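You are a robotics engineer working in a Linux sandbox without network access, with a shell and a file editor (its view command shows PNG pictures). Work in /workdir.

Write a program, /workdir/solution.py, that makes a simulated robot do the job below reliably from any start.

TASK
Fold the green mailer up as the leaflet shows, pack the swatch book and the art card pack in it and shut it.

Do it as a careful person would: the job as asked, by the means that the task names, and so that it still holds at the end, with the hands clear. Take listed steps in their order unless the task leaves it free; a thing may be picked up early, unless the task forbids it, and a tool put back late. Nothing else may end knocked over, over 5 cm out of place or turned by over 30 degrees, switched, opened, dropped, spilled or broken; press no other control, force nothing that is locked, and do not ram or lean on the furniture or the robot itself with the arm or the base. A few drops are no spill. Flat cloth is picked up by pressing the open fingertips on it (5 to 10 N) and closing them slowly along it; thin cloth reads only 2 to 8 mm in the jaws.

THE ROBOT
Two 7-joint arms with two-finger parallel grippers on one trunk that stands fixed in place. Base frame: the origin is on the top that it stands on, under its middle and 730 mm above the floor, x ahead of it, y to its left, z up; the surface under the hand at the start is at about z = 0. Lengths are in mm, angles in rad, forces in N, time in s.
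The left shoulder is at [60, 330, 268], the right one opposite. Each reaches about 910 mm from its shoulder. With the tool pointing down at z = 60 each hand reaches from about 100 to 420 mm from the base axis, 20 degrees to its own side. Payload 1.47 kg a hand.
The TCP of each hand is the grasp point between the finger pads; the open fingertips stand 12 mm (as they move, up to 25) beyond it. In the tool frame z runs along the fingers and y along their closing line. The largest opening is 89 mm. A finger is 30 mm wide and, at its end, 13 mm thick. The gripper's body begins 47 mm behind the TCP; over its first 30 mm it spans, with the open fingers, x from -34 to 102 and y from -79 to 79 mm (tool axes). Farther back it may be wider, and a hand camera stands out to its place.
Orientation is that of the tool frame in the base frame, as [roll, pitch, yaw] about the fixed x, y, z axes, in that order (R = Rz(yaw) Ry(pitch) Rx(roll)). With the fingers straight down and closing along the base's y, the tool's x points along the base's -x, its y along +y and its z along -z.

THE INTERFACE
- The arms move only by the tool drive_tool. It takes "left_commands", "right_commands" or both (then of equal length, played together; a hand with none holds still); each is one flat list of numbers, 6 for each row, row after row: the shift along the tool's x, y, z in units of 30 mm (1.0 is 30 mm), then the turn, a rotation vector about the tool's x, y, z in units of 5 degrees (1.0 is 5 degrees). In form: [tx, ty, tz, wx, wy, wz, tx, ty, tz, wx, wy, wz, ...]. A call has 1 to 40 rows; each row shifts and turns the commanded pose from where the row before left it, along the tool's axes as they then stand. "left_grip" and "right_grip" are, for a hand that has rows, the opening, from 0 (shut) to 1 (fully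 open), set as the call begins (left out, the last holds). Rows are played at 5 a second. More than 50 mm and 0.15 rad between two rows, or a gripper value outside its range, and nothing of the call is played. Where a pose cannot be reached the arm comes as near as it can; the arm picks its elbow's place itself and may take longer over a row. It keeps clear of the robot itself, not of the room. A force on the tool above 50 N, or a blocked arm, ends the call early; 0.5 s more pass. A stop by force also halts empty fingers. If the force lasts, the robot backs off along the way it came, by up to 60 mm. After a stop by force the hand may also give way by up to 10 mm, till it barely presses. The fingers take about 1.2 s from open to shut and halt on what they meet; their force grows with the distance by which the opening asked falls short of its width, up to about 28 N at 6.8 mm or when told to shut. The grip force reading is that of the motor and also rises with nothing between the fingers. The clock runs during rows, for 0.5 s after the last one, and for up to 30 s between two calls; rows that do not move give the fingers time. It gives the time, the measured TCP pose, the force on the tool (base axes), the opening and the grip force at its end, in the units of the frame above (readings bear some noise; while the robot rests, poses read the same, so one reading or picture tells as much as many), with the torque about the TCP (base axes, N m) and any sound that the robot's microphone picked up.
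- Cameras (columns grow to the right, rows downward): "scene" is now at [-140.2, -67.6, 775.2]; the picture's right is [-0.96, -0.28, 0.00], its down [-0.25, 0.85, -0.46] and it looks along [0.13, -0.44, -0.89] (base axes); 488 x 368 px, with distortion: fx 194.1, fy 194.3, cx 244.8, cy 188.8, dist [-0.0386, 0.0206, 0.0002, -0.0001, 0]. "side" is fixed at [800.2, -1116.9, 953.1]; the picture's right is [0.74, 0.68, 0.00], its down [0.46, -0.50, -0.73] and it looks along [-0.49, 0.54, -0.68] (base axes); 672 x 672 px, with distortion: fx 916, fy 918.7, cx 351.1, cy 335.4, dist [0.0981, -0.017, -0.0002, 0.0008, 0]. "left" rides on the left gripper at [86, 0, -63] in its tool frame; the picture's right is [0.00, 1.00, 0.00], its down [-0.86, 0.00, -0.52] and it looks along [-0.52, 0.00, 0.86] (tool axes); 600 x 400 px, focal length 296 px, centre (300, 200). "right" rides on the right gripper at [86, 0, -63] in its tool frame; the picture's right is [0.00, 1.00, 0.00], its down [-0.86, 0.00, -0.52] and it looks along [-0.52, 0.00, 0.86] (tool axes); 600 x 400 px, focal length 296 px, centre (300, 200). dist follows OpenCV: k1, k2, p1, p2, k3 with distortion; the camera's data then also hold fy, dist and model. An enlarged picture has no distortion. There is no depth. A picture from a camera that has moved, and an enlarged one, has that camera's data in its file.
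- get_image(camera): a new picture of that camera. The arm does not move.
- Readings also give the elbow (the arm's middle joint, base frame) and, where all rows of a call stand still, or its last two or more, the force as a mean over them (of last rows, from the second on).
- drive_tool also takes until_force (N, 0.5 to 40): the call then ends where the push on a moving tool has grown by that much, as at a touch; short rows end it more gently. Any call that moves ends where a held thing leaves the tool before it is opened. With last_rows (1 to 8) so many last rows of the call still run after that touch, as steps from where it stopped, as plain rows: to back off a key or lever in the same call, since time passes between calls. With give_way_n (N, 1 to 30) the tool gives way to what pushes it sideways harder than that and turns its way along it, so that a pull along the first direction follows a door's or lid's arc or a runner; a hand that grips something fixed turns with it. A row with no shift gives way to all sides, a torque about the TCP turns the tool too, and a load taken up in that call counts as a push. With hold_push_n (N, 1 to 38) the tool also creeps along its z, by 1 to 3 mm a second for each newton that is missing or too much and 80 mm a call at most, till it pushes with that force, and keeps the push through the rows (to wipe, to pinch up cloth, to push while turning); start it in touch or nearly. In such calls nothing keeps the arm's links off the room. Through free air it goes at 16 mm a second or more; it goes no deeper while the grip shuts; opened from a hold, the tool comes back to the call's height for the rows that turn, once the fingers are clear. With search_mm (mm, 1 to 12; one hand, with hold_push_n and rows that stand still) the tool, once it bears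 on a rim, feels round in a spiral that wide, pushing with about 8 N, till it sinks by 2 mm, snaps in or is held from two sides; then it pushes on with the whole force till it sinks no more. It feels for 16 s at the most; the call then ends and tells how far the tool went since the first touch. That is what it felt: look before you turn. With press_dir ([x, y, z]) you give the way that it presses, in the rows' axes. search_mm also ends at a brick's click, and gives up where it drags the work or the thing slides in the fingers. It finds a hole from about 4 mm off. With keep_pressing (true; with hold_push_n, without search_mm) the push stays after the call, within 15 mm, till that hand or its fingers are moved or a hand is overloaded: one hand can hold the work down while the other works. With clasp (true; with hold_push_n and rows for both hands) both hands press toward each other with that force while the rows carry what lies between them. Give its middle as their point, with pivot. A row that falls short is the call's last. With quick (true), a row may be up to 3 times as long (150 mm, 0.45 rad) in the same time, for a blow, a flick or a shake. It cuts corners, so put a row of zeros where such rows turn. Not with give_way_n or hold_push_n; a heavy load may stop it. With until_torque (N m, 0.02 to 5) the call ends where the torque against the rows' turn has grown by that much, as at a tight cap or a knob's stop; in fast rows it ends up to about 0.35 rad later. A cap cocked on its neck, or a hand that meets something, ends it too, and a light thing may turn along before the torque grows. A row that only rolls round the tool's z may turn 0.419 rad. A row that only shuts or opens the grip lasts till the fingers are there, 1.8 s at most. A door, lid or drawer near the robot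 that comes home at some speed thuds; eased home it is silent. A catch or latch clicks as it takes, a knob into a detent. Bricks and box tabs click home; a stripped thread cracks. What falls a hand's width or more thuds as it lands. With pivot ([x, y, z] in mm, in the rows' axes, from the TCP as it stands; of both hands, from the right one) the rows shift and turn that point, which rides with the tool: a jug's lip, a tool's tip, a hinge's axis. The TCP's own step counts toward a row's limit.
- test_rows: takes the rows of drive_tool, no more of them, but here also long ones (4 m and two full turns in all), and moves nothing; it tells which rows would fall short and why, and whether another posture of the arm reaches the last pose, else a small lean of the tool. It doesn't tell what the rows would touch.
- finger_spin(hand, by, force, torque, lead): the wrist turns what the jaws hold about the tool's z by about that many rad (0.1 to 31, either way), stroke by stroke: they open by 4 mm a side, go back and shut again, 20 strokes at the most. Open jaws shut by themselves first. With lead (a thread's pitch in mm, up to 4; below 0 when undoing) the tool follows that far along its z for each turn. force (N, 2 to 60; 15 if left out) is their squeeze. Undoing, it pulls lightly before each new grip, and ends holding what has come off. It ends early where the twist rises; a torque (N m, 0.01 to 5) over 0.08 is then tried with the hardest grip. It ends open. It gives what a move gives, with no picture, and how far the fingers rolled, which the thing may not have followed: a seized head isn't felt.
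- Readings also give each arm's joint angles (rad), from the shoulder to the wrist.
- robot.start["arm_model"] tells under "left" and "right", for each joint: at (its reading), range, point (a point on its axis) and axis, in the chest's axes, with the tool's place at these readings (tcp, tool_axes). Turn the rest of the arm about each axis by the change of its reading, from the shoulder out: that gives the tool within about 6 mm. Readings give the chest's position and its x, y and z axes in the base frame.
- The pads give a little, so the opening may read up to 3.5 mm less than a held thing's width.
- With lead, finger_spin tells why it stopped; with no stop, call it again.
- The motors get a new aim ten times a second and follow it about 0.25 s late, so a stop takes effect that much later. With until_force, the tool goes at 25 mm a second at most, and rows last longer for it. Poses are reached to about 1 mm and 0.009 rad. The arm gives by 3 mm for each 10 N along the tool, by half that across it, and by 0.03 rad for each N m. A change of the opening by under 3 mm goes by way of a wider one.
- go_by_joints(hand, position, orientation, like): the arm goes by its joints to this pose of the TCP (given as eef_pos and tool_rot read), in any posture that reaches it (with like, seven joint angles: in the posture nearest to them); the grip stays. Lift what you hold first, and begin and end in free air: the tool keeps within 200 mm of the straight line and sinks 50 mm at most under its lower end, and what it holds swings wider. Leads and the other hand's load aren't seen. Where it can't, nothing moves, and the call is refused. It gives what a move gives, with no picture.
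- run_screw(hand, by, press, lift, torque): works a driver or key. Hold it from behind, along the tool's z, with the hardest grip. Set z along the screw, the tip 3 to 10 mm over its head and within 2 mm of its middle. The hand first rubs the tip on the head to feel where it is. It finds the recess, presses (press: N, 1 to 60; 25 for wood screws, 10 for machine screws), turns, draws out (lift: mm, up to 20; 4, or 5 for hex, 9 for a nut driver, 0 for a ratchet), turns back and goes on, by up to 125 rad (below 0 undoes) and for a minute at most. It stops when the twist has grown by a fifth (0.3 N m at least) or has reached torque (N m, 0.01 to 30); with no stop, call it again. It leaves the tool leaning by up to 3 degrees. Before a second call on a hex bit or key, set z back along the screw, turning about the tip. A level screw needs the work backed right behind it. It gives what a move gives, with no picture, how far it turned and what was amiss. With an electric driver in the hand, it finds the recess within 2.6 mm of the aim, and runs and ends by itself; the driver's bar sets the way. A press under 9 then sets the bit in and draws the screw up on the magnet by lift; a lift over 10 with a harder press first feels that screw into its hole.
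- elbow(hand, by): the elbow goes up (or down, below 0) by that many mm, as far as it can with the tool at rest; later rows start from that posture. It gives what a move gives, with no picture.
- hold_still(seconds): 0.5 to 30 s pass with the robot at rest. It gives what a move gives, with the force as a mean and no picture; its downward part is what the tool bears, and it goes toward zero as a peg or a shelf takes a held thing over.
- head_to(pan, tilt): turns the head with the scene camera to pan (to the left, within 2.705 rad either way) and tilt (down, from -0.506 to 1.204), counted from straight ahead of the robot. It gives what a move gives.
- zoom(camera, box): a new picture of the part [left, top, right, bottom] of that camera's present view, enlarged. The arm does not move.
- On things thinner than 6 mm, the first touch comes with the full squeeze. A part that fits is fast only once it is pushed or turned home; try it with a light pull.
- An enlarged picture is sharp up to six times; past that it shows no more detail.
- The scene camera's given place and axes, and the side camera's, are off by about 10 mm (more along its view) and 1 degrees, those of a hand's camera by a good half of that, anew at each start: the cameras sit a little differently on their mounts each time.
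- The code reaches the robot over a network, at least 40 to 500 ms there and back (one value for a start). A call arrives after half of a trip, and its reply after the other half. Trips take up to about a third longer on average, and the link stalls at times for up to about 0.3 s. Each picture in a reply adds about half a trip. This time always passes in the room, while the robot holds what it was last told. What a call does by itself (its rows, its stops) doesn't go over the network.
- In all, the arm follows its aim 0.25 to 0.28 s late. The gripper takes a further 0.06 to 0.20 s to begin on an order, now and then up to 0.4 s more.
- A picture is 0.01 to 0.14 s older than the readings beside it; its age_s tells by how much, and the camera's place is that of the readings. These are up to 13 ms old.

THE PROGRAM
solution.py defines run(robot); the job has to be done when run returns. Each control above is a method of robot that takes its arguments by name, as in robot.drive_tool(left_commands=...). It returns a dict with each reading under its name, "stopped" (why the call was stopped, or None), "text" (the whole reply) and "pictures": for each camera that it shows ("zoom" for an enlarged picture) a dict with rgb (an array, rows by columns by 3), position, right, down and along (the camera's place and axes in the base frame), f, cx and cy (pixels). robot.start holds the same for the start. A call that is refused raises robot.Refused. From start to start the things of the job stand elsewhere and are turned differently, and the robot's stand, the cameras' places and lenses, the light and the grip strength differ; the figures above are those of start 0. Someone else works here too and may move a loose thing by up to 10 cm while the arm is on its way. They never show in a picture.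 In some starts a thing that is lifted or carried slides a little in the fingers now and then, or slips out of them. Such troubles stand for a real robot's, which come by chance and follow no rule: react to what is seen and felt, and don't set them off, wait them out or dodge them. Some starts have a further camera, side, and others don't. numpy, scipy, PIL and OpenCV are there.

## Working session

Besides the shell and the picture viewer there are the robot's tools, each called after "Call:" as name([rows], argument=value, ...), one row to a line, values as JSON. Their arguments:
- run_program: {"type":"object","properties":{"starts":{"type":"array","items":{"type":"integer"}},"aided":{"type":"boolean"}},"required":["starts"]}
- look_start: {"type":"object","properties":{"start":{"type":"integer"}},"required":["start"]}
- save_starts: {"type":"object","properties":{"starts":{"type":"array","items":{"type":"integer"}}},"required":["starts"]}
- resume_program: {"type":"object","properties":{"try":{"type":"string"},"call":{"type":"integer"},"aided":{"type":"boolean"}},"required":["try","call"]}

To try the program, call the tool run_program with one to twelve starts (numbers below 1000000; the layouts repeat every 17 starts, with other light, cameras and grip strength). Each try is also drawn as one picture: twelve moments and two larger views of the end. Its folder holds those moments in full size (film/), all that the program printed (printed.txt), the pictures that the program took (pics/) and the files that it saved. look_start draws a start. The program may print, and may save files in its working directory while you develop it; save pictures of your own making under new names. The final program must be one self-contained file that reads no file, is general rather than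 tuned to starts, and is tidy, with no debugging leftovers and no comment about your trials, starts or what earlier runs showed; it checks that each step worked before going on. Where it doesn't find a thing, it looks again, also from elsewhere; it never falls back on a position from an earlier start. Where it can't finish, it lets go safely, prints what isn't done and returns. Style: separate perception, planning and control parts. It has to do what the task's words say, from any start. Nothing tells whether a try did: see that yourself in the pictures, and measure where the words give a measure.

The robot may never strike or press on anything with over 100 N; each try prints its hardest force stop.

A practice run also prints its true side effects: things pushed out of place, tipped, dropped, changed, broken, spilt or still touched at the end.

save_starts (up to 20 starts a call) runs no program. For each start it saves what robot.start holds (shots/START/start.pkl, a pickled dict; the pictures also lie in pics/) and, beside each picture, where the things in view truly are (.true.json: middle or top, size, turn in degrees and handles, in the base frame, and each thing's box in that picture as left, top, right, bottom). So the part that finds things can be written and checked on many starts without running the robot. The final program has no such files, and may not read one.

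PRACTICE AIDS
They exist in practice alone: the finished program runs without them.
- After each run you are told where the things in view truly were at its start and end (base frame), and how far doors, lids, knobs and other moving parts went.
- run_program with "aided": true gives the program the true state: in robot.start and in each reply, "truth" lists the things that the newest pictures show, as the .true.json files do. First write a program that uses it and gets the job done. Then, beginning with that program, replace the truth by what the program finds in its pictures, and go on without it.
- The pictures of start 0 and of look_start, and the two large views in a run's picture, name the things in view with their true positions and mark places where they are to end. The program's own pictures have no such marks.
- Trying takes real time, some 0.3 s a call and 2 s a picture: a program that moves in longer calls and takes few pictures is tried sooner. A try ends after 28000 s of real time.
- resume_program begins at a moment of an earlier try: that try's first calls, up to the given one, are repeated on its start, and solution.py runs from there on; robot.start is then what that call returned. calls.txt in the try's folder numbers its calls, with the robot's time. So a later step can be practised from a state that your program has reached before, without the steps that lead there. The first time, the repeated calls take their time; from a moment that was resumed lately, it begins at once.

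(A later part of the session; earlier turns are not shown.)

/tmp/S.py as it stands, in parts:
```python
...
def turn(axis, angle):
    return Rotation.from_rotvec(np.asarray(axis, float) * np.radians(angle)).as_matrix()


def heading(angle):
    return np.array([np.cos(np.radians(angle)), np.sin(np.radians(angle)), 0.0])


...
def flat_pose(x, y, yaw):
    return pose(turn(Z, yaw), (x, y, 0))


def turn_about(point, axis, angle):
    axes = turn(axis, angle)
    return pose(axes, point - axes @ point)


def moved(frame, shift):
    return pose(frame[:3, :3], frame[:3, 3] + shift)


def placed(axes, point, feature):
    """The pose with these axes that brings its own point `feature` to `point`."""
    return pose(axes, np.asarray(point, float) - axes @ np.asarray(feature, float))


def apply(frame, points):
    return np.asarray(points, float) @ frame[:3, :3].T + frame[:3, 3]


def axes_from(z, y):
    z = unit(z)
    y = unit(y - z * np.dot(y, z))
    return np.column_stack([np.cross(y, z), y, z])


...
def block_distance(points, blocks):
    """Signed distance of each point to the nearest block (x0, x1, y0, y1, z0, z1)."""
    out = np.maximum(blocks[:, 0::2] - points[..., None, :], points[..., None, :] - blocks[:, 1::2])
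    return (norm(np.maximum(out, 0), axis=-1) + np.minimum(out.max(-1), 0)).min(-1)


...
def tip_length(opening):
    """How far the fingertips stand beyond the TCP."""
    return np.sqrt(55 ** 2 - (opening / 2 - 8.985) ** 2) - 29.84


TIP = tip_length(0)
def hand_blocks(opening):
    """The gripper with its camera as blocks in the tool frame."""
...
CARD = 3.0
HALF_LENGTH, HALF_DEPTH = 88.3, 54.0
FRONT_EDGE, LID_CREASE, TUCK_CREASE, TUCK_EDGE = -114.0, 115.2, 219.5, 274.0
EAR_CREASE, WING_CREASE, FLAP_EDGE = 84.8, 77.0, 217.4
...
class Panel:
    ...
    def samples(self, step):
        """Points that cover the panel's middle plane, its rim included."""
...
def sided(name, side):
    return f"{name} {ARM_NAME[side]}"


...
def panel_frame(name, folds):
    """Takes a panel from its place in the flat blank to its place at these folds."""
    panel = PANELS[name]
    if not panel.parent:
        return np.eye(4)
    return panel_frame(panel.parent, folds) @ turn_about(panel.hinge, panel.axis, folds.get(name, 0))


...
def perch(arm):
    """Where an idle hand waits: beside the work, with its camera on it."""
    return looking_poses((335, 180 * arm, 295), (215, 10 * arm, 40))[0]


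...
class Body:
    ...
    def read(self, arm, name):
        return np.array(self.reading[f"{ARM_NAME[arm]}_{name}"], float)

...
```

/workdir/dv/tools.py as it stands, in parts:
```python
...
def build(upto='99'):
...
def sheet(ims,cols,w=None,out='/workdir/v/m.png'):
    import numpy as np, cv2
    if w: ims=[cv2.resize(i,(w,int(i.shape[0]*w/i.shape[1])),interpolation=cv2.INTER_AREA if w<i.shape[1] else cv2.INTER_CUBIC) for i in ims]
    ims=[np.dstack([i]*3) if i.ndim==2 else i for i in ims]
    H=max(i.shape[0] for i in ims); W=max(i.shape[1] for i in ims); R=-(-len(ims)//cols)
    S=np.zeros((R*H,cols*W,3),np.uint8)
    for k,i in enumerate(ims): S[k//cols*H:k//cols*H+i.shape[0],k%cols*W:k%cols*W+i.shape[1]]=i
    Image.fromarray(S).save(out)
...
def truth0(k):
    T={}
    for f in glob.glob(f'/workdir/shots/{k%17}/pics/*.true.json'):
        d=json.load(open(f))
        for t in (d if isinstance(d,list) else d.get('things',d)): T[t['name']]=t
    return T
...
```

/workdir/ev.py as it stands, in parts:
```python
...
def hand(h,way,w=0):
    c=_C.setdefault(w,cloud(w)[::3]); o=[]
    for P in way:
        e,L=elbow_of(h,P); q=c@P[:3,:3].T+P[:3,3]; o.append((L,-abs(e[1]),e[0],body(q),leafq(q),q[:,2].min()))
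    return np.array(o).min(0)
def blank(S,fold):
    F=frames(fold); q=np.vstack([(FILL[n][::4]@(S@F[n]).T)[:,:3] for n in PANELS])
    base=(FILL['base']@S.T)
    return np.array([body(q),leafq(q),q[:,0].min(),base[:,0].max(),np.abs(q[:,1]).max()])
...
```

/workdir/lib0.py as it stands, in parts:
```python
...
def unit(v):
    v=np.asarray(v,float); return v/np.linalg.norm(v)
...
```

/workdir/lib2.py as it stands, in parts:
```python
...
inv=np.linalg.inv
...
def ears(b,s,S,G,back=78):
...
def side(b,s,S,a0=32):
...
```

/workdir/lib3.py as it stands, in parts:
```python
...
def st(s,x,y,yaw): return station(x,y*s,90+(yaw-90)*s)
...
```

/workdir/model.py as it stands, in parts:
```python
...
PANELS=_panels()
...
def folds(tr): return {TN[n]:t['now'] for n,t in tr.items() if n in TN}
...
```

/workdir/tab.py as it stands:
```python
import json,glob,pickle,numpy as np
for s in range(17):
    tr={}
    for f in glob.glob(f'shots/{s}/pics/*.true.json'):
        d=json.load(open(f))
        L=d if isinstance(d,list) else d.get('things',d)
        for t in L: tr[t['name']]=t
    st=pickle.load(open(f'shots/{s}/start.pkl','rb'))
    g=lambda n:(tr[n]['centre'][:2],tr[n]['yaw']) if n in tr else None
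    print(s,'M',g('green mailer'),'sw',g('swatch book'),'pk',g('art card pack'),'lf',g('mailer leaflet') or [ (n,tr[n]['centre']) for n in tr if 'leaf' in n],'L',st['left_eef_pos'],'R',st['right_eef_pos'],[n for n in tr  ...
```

```bash
cd /workdir && cat dv/*.py mk pr; python3 tab.py
```

```text
import pickle
def goto(b,arm,target):
    room=Room(*b.balls(-arm),np.array([[0,0,-500.]]),b.width[arm],b.opening(arm))
    T=max((plan_transfer(arm,b.joints(arm),b.aim[arm],[t],room) for t in target),key=lambda t:t.margin); print(round(T.margin),end=" ")
    if T.margin<-5: raise Trouble('no way')
    if T.exit: b.move(arm,T.exit)
    b.swing(arm,T.entry[0],T.joints); b.move(arm,T.entry[1:])
def run(robot):
    b=Body(robot); V=[]; tr={}
    b.width={a:max(465,(np.abs(b.balls(a)[0][:,1])+b.balls(a)[1]).max()+20) for a in(1,-1)}
    raw=b.view
    def view(camera,picture):
        V.append(dict(camera=camera,picture=picture,reading={k:v for k,v in b.reading.items() if k not in('pictures','text')})); return raw(camera,picture)
    b.view=view
    for arm in sorted((1,-1),key=lambda a:abs(b.tool(a)[1,3])): goto(b,arm,[perch(arm)])
    for pan,y in((0.9,480),(-0.9,-480),(0.0,0)): b.head_zoom((160,y,0),330,pan)
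    for arm in(1,-1): b.hand_view(arm)
    b.width={1:465,-1:465}
    for arm in(1,-1):
        goto(b,arm,looking_poses((310,300*arm,340),(150,570*arm,0))); b.hand_view(arm); goto(b,arm,[perch(arm)])
    pickle.dump(V,open('views.pkl','wb'))
import sys, glob, pickle, json, time
sys.path.insert(0,'/workdir')
from PIL import Image
def build(upto='99'):
    g={}
    import types
    m=types.ModuleType('S'); sys.modules['S']=m
    src=''.join(open(f).read() for f in sorted(glob.glob('/workdir/src/*.py')) if f.split('/')[-1][:2]<=upto)
    open('/tmp/S.py','w').write(src)
    exec(compile(src,'/tmp/S.py','exec'),m.__dict__)
    import numpy as np; np.set_printoptions(precision=2,suppress=True,linewidth=200)
    return m
def start(k): return pickle.load(open(f'/workdir/shots/{k}/start.pkl','rb'))
def sheet(ims,cols,w=None,out='/workdir/v/m.png'):
    import numpy as np, cv2
    if w: ims=[cv2.resize(i,(w,int(i.shape[0]*w/i.shape[1])),interpolation=cv2.INTER_AREA if w<i.shape[1] else cv2.INTER_CUBIC) for i in ims]
    ims=[np.dstack([i]*3) if i.ndim==2 else i for i in ims]
    H=max(i.shape[0] for i in ims); W=max(i.shape[1] for i in ims); R=-(-len(ims)//cols)
    S=np.zeros((R*H,cols*W,3),np.uint8)
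    for k,i in enumerate(ims): S[k//cols*H:k//cols*H+i.shape[0],k%cols*W:k%cols*W+i.shape[1]]=i
    Image.fromarray(S).save(out)
class Fake:
    def __init__(s,r): s.start=r
def views(S,f):
    out=[]; b=None
    for v in pickle.load(open(f,'rb')):
        b=b or S.Body(Fake(v['reading'])); b.reading=v['reading']; out.append(b.view(v['camera'],v['picture']))
    return out
def draw(S,v,m=None,mask=True):
    import numpy as np, cv2
    im=v.rgb.astype(np.uint8).copy()
    if mask:
        for M,col in(((v.robot_depth<1e4),(255,0,255)),(v.green>S.GREEN,(255,255,0))):
            cv2.drawContours(im,cv2.findContours(M.astype(np.uint8),cv2.RETR_LIST,cv2.CHAIN_APPROX_NONE)[0],-1,col,1)
    if m is not None:
        for n,F in m.frames().items():
            cv2.polylines(im,[np.round(v.project(S.facing(v,F,S.PANELS[n].outline)[0])*16).astype(np.int32)],True,(255,0,0),1,cv2.LINE_AA,4)
    return im
def truth0(k):
    T={}
    for f in glob.glob(f'/workdir/shots/{k%17}/pics/*.true.json'):
        d=json.load(open(f))
        for t in (d if isinstance(d,list) else d.get('things',d)): T[t['name']]=t
    return T
def surveys(): return sorted(glob.glob('/workdir/runs/06[78]_*/views.pkl'))
def num(f): return int(f.split('_start')[1].split('/')[0])
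cat src/*.py "$@" > solution.py
f=$(ls -d runs/* | tail -1); echo $f; tail -1 $f/calls.txt; sed 's/ ?[a-z,+-]*//' $f/printed.txt | cut -c1-170 | head -${1:-200}
0 M ([239.0, -383.0], 114.0) sw ([101.0, -643.0], -60.0) pk ([17.0, -121.0], 112.0) lf ([-201.0, -443.0], 88.0) L [460.0, -52.0, 254.7] R [68.2, -730.4, 234.6] []
1 M ([318.0, -295.0], 88.0) sw ([184.0, -553.0], 160.0) pk ([190.0, 22.0], 139.0) lf ([-138.0, -410.0], 88.0) L [513.6, -5.2, 238.7] R [68.2, -730.3, 298.6] []
2 M ([247.0, -350.0], 86.0) sw ([134.0, -732.0], 7.0) pk ([139.0, -112.0], 8.0) lf [] L [460.2, -48.4, 212.6] R [68.1, -730.3, 269.9] []
3 M ([265.0, -272.0], 84.0) sw ([247.0, -612.0], -96.0) pk ([94.0, -49.0], 80.0) lf [] L [459.4, -56.2, 212.4] R [68.3, -730.3, 342.6] []
4 M ([75.0, -149.0], -166.0) sw ([200.0, -546.0], 40.0) pk ([144.0, 44.0], 12.0) lf [] L [462.1, -27.9, 285.9] R [68.3, -730.6, 273.2] []
5 M ([178.0, 62.0], 126.0) sw ([309.0, 343.0], -54.0) pk ([288.0, -306.0], -143.0) lf ([491.0, 12.0], -97.0) L [407.8, 219.0, 254.8] R [451.9, -99.8, 238.6] []
6 M ([265.0, -9.0], 92.0) sw ([246.0, -392.0], 88.0) pk ([262.0, 266.0], 38.0) lf [] L [384.9, 71.6, 289.4] R [391.5, -246.6, 329.9] []
7 M ([214.0, -49.0], 119.0) sw ([284.0, -487.0], -60.0) pk ([18.0, 129.0], 39.0) lf [('pan tray leaflet', [-206.0, -840.0, 393.0])] L [462.1, -24.4, 335.2] R [70.4, -730.4, 232.8] ['pan tray leaflet']
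8 M ([272.0, -361.0], 93.0) sw ([200.0, -623.0], 134.0) pk ([161.0, -152.0], -102.0) lf [] L [462.5, -20.4, 301.0] R [68.2, -730.3, 258.9] []
9 M ([256.0, -192.0], 78.0) sw ([104.0, -594.0], 49.0) pk ([38.0, 115.0], 46.0) lf [('pan tray leaflet', [-206.0, -940.0, 393.0]), ('easel leaflet', [-206.0, -940.0, 83.0])] L [459.7, -55.5, 257.0] R [68.4, -730.3, 271.8] ['pan tray leaflet', 'easel leaflet']
10 M ([250.0, -441.0], 83.0) sw ([116.0, -681.0], -51.0) pk ([86.0, -160.0], -85.0) lf [] L [462.1, -25.5, 290.3] R [68.2, -730.4, 304.2] []
11 M ([183.0, -136.0], 67.0) sw ([235.0, -498.0], -14.0) pk ([239.0, 204.0], -97.0) lf [] L [455.3, -83.5, 305.8] R [68.3, -730.5, 342.3] []
12 M ([204.0, -270.0], 84.0) sw ([77.0, -607.0], -6.0) pk ([120.0, 33.0], -43.0) lf [] L [456.3, -75.2, 275.6] R [68.3, -730.3, 282.5] []
13 M ([199.0, -258.0], 102.0) sw ([13.0, -612.0], -118.0) pk ([287.0, -50.0], -37.0) lf [] L [386.3, -64.3, 281.1] R [367.2, -520.7, 310.0] []
14 M ([238.0, -333.0], 89.0) sw ([101.0, -591.0], -56.0) pk ([282.0, 37.0], -168.0) lf [('easel leaflet', [-156.0, -990.0, 83.0])] L [462.8, -7.2, 299.5] R [68.3, -730.2, 305.1] ['easel leaflet']
15 M ([228.0, 437.0], 77.0) sw ([38.0, 677.0], -161.0) pk ([88.0, 101.0], 91.0) lf [] L [68.4, 730.4, 341.0] R [459.7, 54.0, 259.2] []
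16 M ([227.0, -238.0], 111.0) sw ([32.0, -529.0], 84.0) pk ([230.0, 24.0], -138.0) lf [] L [461.9, -27.8, 290.0] R [68.2, -730.4, 271.3] []
```

```bash
cd /workdir && cat > src/32_ways.py <<'EOF'
# ======================================================================================
# Planning: the ways of the hands on the mailer
# ======================================================================================
# Ways are laid out in the mailer's frame with the left hand at work and the right one
# holding, and are mirrored for the other side. Card springs back to a little over half
# of the angle that it was bent to, so each crease is bent far past the angle it is to keep.

FINGERTIP = np.array([0, 0, TIP])
CAMERA_EDGE, FAR_EDGE = FINGERTIP + 16 * X, FINGERTIP - 16 * X
FRONT_CREASE, BACK_CREASE = np.array([0, -HALF_DEPTH, 0]), np.array([0, HALF_DEPTH, 0])
WALL = -FRONT_EDGE - HALF_DEPTH


@dataclass
class Stroke:
    """One move: its way, the mm of each row, the opening set at its start and rows of rest at its end."""
    way: list
    step: float = 30
    opening: float = None
    rest: int = 0


def hand_axes(camera, toward=0, by=0):
    """Fingers down, with the camera toward one heading and the wrist leaning toward another."""
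    return turn(heading(toward + 90), by) @ axes_from(-Z, heading(camera - 90))


def rising(direction, angle):
    return direction * np.cos(np.radians(angle)) + Z * np.sin(np.radians(angle))


def backed(tool, distance):
    return moved(tool, -distance * tool[:3, 2])


def mirrored(tool, side):
    return np.diag([side, 1, 1, 1]) @ tool @ np.diag([1, side, 1, 1])


def laid_out(strokes, frame, side):
    return [replace(stroke, way=[frame @ mirrored(tool, side) for tool in stroke.way]) for stroke in strokes]


def whole_way(strokes):
    return [tool for stroke in strokes for tool in stroke.way]


def station(x, y, yaw, side):
    return flat_pose(x, side * y, 90 + side * (yaw - 90))


def pressing(point, camera, toward=0, by=0):
    return placed(hand_axes(camera, toward, by), point, FINGERTIP)


BASE_PRESS = pressing((-14, 28, CARD), 130, 130, 24)
BACK_PRESS = pressing((62, 96, CARD), 90, 90, 12)
FLAP_PRESS = pressing((-192, -10, CARD), 180, -90, 9)
RIM_PRESS = pressing((84, 0, 66), -90, -90, 10)
LID_PRESS = pressing((0, -38, 68), 0)


def wall_grip(along, height, lean):
    """A grip on the front wall from its edge, in the frame of the flat blank."""
    return placed(axes_from(turn(Z, -lean) @ Y, -Z), FRONT_CREASE + (along, -height, CARD / 2), FINGERTIP)


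SWING_GRIP, HOLDING_GRIP = wall_grip(-55, 22, 5), wall_grip(-48, 24, 7)


def held(frame, angle, grip):
    """The pose of the hand that holds the front wall at this angle."""
    return frame @ panel_frame("front", {"front": angle}) @ grip


def over_wall(tool, frame):
    """The way from a grip on the front wall up into free air."""
    return [backed(tool, 48), moved(backed(tool, 85), -30 * frame[:3, 1])]


def at_front_edge(gap, height=0):
    return placed(hand_axes(90), (22, FRONT_EDGE - gap, height), CAMERA_EDGE)


def front_lift():
    """Rubs the flat front wall up by its edge, gets under it and pushes it over."""
    def pushing(offset, aside=0):
        return placed(hand_axes(90, 0, 12 * aside), FRONT_CREASE + offset + (44 + 18 * aside) * X, CAMERA_EDGE)

    rub = [placed(hand_axes(90), FRONT_CREASE + 22 * X + 50 * rising(-Y, a) + (3 * a / 38 - 3) * Z, CAMERA_EDGE)
           for a in (0, 9, 18, 28, 38)]
    under = [pushing(np.array([0, -out, up])) for out, up in
             ((68, 25), (66, 2), (54, 2), (52, 12), (49, 20), (44, 28), (37, 34))]
    arc = [pushing(38 * rising(-Y, a) + 1.5 * rising(-Y, a - 90) + 1.5 * Z, 1) for a in np.linspace(90, 150, 6)]
    clear = moved(arc[0], -25 * Y)
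    return [Stroke(rub[:1]), Stroke(rub[1:], 12), Stroke([moved(rub[-1], -18 * Y)] + under[:2]),
            Stroke(under[2:] + [pushing(np.array([0, -20, 38]), 0.5)] + arc, 12),
            Stroke(arc[::-1] + [clear, moved(clear, 70 * Z)], 20)]


def front_push(angle):
    """Pushes a front wall that stands at this angle over again."""
    def pushing(offset):
        return pressing(FRONT_CREASE + offset + (-25, -15, 0), 35)

    edge = WALL * rising(-Y, angle)
    outside = pushing(edge - 10 * Y - 14 * Z)
    arc = [pushing(42 * rising(-Y, a) + 1.5 * rising(-Y, a - 90) + 1.5 * Z) for a in (90, 110, 125, 135, 150)]
    return [Stroke([moved(outside, 60 * Z), outside], opening=0), Stroke(arc, 10),
            Stroke(arc[::-1] + [pushing(np.array([0, -24, 48])), pushing(np.array([0, -28, 110]))], 20)]


def base_swing():
    """For the holding hand: swings the base up about the pinned back wall, half way back, and down."""
    def swung(angle, wall):
        return held(inv(panel_frame("back", {"back": angle})), wall - angle, SWING_GRIP)

    up = [swung(a, 90 - a / 8) for a in range(0, 81, 10)]
    down = [swung(a, 90) for a in (30, 15, 0)] + [swung(0, a) for a in (105, 118, 100, 85)]
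    return [Stroke(up, 15), Stroke(up[7:4:-1] + [swung(42, 85)], 20), Stroke(down, 20)]


def off_back_wall():
    return [Stroke([moved(BACK_PRESS, shift) for shift in ((0, 0, 25), (60, 0, 50), (170, -110, 150))])]


def back_push(folds):
    """Gets behind the tuck flap, stands the lid up and pushes the back wall over.

    Gives the strokes up to the hard part, the single poses of that part, and the way out."""
    def pushing(radius, angle, drop=0, lean=0):
        point = BACK_CREASE + (-10, 0, 1.5 - drop) + radius * rising(Y, angle) + 2 * rising(Y, angle - 90)
        return placed(hand_axes(90, 90, lean), point, FAR_EDGE)

    edge = apply(panel_frame("tuck", folds), (0, TUCK_EDGE, 0)) - BACK_CREASE
    first = min(np.degrees(np.arctan2(edge[2], edge[1])) - 2, 78)
    behind = moved(pushing(222, first, 35), 12 * Y)
    upright_lid = [pushing(220, a, 35) for a in np.linspace(first, 85, 6)]
    slide_down = [pushing(170, 100, 0, 10), pushing(120, 110, 0, 12), pushing(70, 112, 0, 12), pushing(55, 112, 0, 12)]
    hard = [pushing(55, a, drop) for a, drop in ((155, 8), (158, 10), (161, 12), (163, 14))]
    ease = [pushing(55, a, 0, lean) for a, lean in ((140, 0), (125, 8), (110, 14), (95, 20))] + [pushing(60, 70, 0, 25)]
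    over = [pushing(120, 66, 0, 25), pushing(200, 70, 0, 15), pushing(260, 72), moved(pushing(260, 72), -150 * Y)]
    return ([Stroke([moved(behind, 80 * Z), behind], opening=0), Stroke(upright_lid + slide_down, 15),
             Stroke([pushing(55, 125, 0, 5), pushing(55, 138), pushing(55, 148, 4)], 8)],
            [Stroke(hard, 4)], [Stroke(ease, 12), Stroke(over, 20)])


def against_ear(wall, wall_angle, angle, axes, radius, height):
    """Shut fingers against the outer face of a wall's left ear."""
    name = sided(f"{wall} ear", 1)
    frame = panel_frame(name, {wall: wall_angle, name: angle})
    outward, card = -frame[:3, 2], apply(frame, PANELS[name].samples(5))
    spot = apply(frame, (EAR_CREASE + radius, np.sign(PANELS[wall].hinge[1]) * (HALF_DEPTH + height), 0))
    tool = placed(axes, spot + 45 * outward, FINGERTIP)
    for _ in range(6):
        tool = moved(tool, -outward * (block_distance(apply(inv(tool), card), hand_blocks(0)).min() - CARD / 2))
    return tool


def back_ear_push():
    way = []
    for angle in np.linspace(-42, 172, 15):
        camera, toward, by, radius, height = (np.interp(angle, (0, 80, 130), values) for values in (
            (0, -35, -52), (-8, -45, -57), (34, 33, 34), (46, 35, 31), (20, 30, 36)))
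        way.append(against_ear("back", 84, angle, hand_axes(camera, toward, by), radius, height))
    return [Stroke([moved(way[0], (35, 0, 70)), moved(way[0], (20, 0, 15)), way[0]], opening=0),
            Stroke(way[1:-3], 12), Stroke(way[-3:], 8), Stroke(way[:6:-1] + [moved(way[7], (45, 0, 50))], 20)]


def front_ear_push(wall_angle):
    way = []
    for angle in np.linspace(-15, 172, 13):
        toward, by, radius = (np.interp(angle, (0, 90, 170), values)
                              for values in ((-90, -60, -20), (8, 10, 10), (33, 33, 28)))
        way.append(against_ear("front", wall_angle, angle, hand_axes(0, toward, by), radius, 24))
    return [Stroke([moved(way[0], (10, 0, 70)), way[0]], opening=0),
            Stroke(way[1:-3], 12), Stroke(way[-3:], 8), Stroke(way[:5:-1] + [moved(way[6], (25, 0, 70))], 20)]


def astride(x, z, opening):
    """Fingers astride the left wall, with the inner fingertip at (x, z)."""
    return placed(hand_axes(-90, -90, 12), (x + opening / 2, -4, z), (0, 0, tip_length(opening)))


def side_roll():
    """Waits beside the side flap, gets under it, and then lifts it and rolls it in over the ears."""
    def ramp(angle, out=0):
        axes = turn(X, np.interp(angle, (20, 70), (0, 12))) @ hand_axes(-90, 0, np.interp(angle, (15, 45), (28, 0)))
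        return placed(axes, np.array([HALF_LENGTH + out, -4, 1.5]) + 127 * rising(X, angle), (0, 13, TIP - 26))

    curl = [Stroke([astride(x, z, gap)], 6, opening, rest) for x, z, gap, opening, rest in (
        (46, 44, 56, 56, 3), (56, 28, 42, 42, 3), (68, 20, 27, 27, 3), (75, 18, 17, 14, 4),
        (79, 18, 11, 7, 4), (80, 18, 10, 0, 4), (78, 18, 13, 13, 4), (70, 20, 30, 30, 3))]
    return ([Stroke([moved(ramp(15, 45), 70 * Z), ramp(15, 45)], opening=0)], [Stroke([ramp(16)], 12)],
            [Stroke([ramp(a) for a in np.linspace(22, 90, 8)], 12), Stroke([astride(115, 104, 0)]),
             Stroke([astride(104, 104, 60)], opening=60, rest=3),
             Stroke([astride(72, 104, 60), astride(53, 89, 60), astride(44, 67, 60)], 10),
             *curl, Stroke([backed(astride(70, 20, 30), 70)])])


def tipped(frame, side, far_side_flat):
    """The mailer tipped so that a finger fits under the edge of one side flap."""
    heel = 133 if far_side_flat else 92
    return frame @ turn_about(-side * heel * X, -side * Y, np.degrees(43 / (heel + FLAP_EDGE)))


def tuck_roll(folds):
    """Takes the tuck flap by its side and rolls it over."""
    def gripping(angle, lid):
        grip = placed(axes_from(-X, Z), (52, TUCK_CREASE + 33, CARD / 2), FINGERTIP)
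        return panel_frame("tuck", {"back": folds["back"], "lid": lid, "tuck": angle}) @ grip

    way = [gripping(a, np.interp(a, (folds["tuck"], 100), (folds["lid"], -15)))
           for a in np.linspace(folds["tuck"], 125, 7)]
    ease = [gripping(100, -10), gripping(69, -10)]
    return [Stroke([moved(way[0], (70, 0, 15))], opening=54, rest=2), Stroke(way[:1]),
            Stroke(way[:1], opening=0, rest=6), Stroke(way[1:], 12), Stroke(ease),
            Stroke(ease[-1:], opening=27, rest=4), Stroke([moved(ease[-1], 90 * X)])]


def wing_fold(folds, pinch):
    """Pushes the lid's wing round from the side; then pinches it toward the lid, to this opening."""
    def beside(before, inward, opening):
        axes = axes_from(-heading(18), Z)
        point = (WING_CREASE - inward, LID_CREASE + 55, CARD / 2 + before)
        return panel_frame("lid", folds) @ placed(axes, point, (0, 0, tip_length(opening)))

    push = [beside(before, inward, 0) for before, inward in (
        (-32, -75), (-32, -28), (-14, -28), (6, -28), (20, -26), (30, -14), (34, 0), (32, 14), (28, 22))]
    out = [beside(before, inward, 0) for before, inward in ((34, 0), (34, -25), (30, -48))]
    squeeze = [Stroke([beside(before, inward, opening)], 6, opening, 2) for before, inward, opening in (
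        (9, 0, 44), (10, 24, 40), (7, 30, 26), (pinch / 2 - 4, 32, pinch))]
    return [Stroke([moved(push[0], 40 * Z), push[0]], opening=0), Stroke(push[1:], 10), Stroke(out),
            Stroke([beside(9, -42, 44)], opening=44, rest=4), *squeeze,
            Stroke([beside(9, 30, 44), beside(9, -50, 44)], 10, 44)]


def lid_shutting(folds):
    """Takes lid and tuck flap between the fingers, swings them down, lets the flap in and pushes the lid home."""
    def from_above(lid, before, depth, opening):
        point = (0, TUCK_CREASE - depth, CARD / 2 + before)
        frame = panel_frame("lid", {"back": np.interp(lid, (0, 20), (88, 90)), "lid": lid})
        return frame @ placed(axes_from(-Y, -Z), point, (0, 0, tip_length(opening)))

    def on_lid(lid, depth, across, opening):
        axes = axes_from(np.cross(across, X), across)
        point = apply(panel_frame("lid", {"back": 90, "lid": lid}), (0, TUCK_CREASE - depth, 0))
        return placed(axes, point, (0, opening / 2, tip_length(opening)))

    def spanning(lid, tuck, depth, down):
        now = {"back": 90, "lid": lid, "tuck": tuck}
        span = (apply(panel_frame("lid", now), (0, TUCK_CREASE - depth, 0))
                - apply(panel_frame("tuck", now), (0, TUCK_CREASE + down, 0)))
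        return on_lid(lid, depth, unit(span), norm(span)), norm(span)

    now = folds["back"] + folds["lid"] - 88
    take = [Stroke([from_above(now * share, before, depth, opening)], 6, opening, 2)
            for share, before, depth, opening in ((1, 9, 0, 44), (0.5, 11, 18, 40), (0, 13, 27, 30))]
    swing = [from_above(10, 13, 28, 30)] + [spanning(lid, 135, 37, 37)[0] for lid in np.linspace(24, 68, 5)]
    spread = [spanning(68, 120, 35, 34), spanning(68, 104, 32, 30),
              (on_lid(69, 27, rising(Y, 12), 56), 56), (on_lid(70, 25, Y, 66), 66)]
    home = [on_lid(lid, 22, rising(Y, -4), 66) for lid in (78, 84, 90, 94)]
    return [Stroke([from_above(now, 9, -45, 44)], opening=44, rest=4), *take, Stroke(swing, 8),
            *(Stroke([tool], 6, opening) for tool, opening in spread), Stroke(home, 6),
            Stroke([moved(home[-1], 14 * Z)], 3), Stroke([moved(home[-1], 80 * Z)])]


EOF
cat > /tmp/cmp.py <<'EOF'
import sys; sys.path.insert(0,'/workdir/dv')
from tools import *
import numpy as np
S=build('32')
O={}
exec(''.join(open('/workdir/'+f).read() for f in('lib0.py','model.py','lib1.py','lib2.py','lib3.py','lib4.py','lib5.py','lib6.py')),O)
def d(a,b): 
    a=a if isinstance(a,list) else [a]; b=b if isinstance(b,list) else [b]
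    return len(a),len(b),round(max(np.abs(x[:3,3]-y[:3,3]).max() for x,y in zip(a,b)),2),round(max(np.abs(x[:3,:3]-y[:3,:3]).max() for x,y in zip(a,b)),3)
print('grip',d(S.HOLDING_GRIP,O['wgrip'](1)),d(S.mirrored(S.HOLDING_GRIP,-1),O['wgrip'](-1)))
w=S.whole_way(S.back_ear_push()); print('bear',d(w[2:17],O['bear5']()))
w=S.whole_way(S.front_ear_push(80)); print('fear',d(w[1:14],O['fear5'](80)))
a,b,c=S.side_roll(); print('ramp',d(c[0].way,[O['ramp'](x) for x in np.linspace(22,90,8)]),d(S.astride(44,67,60),O['roller'](44,67,60)))
f={'back':84,'lid':0,'tuck':0}
print('tuck',d(S.tuck_roll(f)[3].way,[O['tuck_pose'](t,-15*min(t/100,1),-1) for t in np.linspace(0,125,7)[1:]]))
push,out,pinch,away=O['wing_way'](); W=S.wing_fold({'back':85,'lid':0},18); print('wing',d(W[1].way,push[1:]),d(S.whole_way(W[3:8]),[p[0] for p in pinch]))
L=S.lid_shutting({'back':88,'lid':0}); st=O['straddle']; ol=O['on_lid']
print('close',d(S.whole_way(L[:4]),[ol(0,c,dd,w) for c,dd,w in((9,-45,44),(9,0,44),(11,18,40),(13,27,30))]),d(L[4].way[1:],[st(l,135,37,37)[0] for l in np.linspace(24,68,5)]),
 d(S.whole_way(L[5:9]),[p[0] for p in(st(68,120,35,34),st(68,104,32,30),st(69,95,27,w=56,psi=12),st(70,95,25,w=66,psi=0))]),d(L[9].way[1:],[st(l,90,22,w=66,psi=-4)[0] for l in(84,90,94)]))
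print(S.perch(1))
EOF
python3 /tmp/cmp.py
```

```text
grip (1, 1, np.float64(0.02), np.float64(2.0)) (1, 1, np.float64(0.02), np.float64(2.0))
bear (15, 15, np.float64(0.05), np.float64(0.0))
fear (13, 13, np.float64(0.02), np.float64(0.0))
ramp (8, 8, np.float64(0.02), np.float64(0.0)) (1, 1, np.float64(0.0), np.float64(0.0))
tuck (6, 6, np.float64(0.0), np.float64(0.0))
wing (8, 8, np.float64(0.0), np.float64(1.992)) (5, 5, np.float64(0.0), np.float64(1.992))
close (4, 4, np.float64(0.0), np.float64(0.0)) (5, 5, np.float64(0.0), np.float64(0.0)) (4, 4, np.float64(0.0), np.float64(0.0)) (3, 3, np.float64(0.0), np.float64(0.0))
[[ -0.3  -0.8  -0.5 327. ]
 [ -0.4   0.6  -0.7 168.7]
 [  0.9   0.   -0.5 189.3]
 [  0.    0.    0.    1. ]]
```

```bash
cd /workdir && sed -i 's/axes_from(turn(Z, -lean) @ Y, -Z), FRONT_CREASE/axes_from(turn(Z, -lean) @ Y, Z), FRONT_CREASE/; s/axes = axes_from(-heading(18), Z)/axes = axes_from(-heading(18), -Z)/' src/32_ways.py && python3 /tmp/cmp.py | head -6 | cut -c1-150
python3 - <<'EOF'
import sys; sys.path.insert(0,'/workdir/dv')
from tools import *
for k in (5,15,1,0):
    T=truth0(k)
    for n,t in T.items():
        if 'leaflet' in n or n in('swatch book','art card pack') : print(k,n,{a:t[a] for a in t if a not in('name','box')})
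import numpy as np
from PIL import Image
ims=[np.array(Image.open(f).convert('RGB')) for k in(5,15) for f in sorted(glob.glob(f'/workdir/shots/{k}/pics/*.png')) if 'scene' in f or 'side' in f]
sheet(ims,len(ims),480)
EOF
```

```text
grip (1, 1, np.float64(0.02), np.float64(0.0)) (1, 1, np.float64(0.02), np.float64(0.0))
bear (15, 15, np.float64(0.05), np.float64(0.0))
fear (13, 13, np.float64(0.02), np.float64(0.0))
ramp (8, 8, np.float64(0.02), np.float64(0.0)) (1, 1, np.float64(0.0), np.float64(0.0))
tuck (6, 6, np.float64(0.0), np.float64(0.0))
wing (8, 8, np.float64(0.0), np.float64(0.0)) (5, 5, np.float64(0.0), np.float64(0.0))
5 swatch book {'centre': [309.0, 343.0, 9.0], 'size': [92.0, 52.0, 18.0], 'yaw': -54.0, 'tilt': 0, 'foot_top_z': [0.0, 18.0]}
5 art card pack {'centre': [288.0, -306.0, 9.0], 'size': [92.0, 54.0, 17.0], 'yaw': -143.0, 'tilt': 0, 'foot_top_z': [0.0, 17.0]}
5 mailer leaflet {'centre': [491.0, 12.0, 133.0], 'size': [420.0, 193.0, 265.0], 'yaw': -97.0, 'tilt': 0, 'foot_top_z': [0.0, 265.0]}
15 swatch book {'centre': [38.0, 677.0, 9.0], 'size': [92.0, 52.0, 18.0], 'yaw': -161.0, 'tilt': 0, 'foot_top_z': [0.0, 18.0]}
15 art card pack {'centre': [88.0, 101.0, 9.0], 'size': [92.0, 54.0, 17.0], 'yaw': 91.0, 'tilt': 0, 'foot_top_z': [0.0, 17.0]}
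1 swatch book {'centre': [184.0, -553.0, 9.0], 'size': [92.0, 52.0, 18.0], 'yaw': 160.0, 'tilt': 0, 'foot_top_z': [0.0, 18.0]}
1 art card pack {'centre': [190.0, 22.0, 9.0], 'size': [92.0, 54.0, 17.0], 'yaw': 139.0, 'tilt': 0, 'foot_top_z': [0.0, 17.0]}
1 mailer leaflet {'centre': [-138.0, -410.0, 133.0], 'size': [420.0, 193.0, 265.0], 'yaw': 88.0, 'tilt': 0, 'foot_top_z': [0.0, 265.0]}
0 swatch book {'centre': [101.0, -643.0, 9.0], 'size': [92.0, 52.0, 18.0], 'yaw': -60.0, 'tilt': 0, 'foot_top_z': [0.0, 18.0]}
0 art card pack {'centre': [17.0, -121.0, 9.0], 'size': [92.0, 54.0, 17.0], 'yaw': 112.0, 'tilt': 0, 'foot_top_z': [0.0, 17.0]}
0 mailer leaflet {'centre': [-201.0, -443.0, 133.0], 'size': [420.0, 193.0, 265.0], 'yaw': 88.0, 'tilt': 0, 'foot_top_z': [0.0, 265.0]}
```

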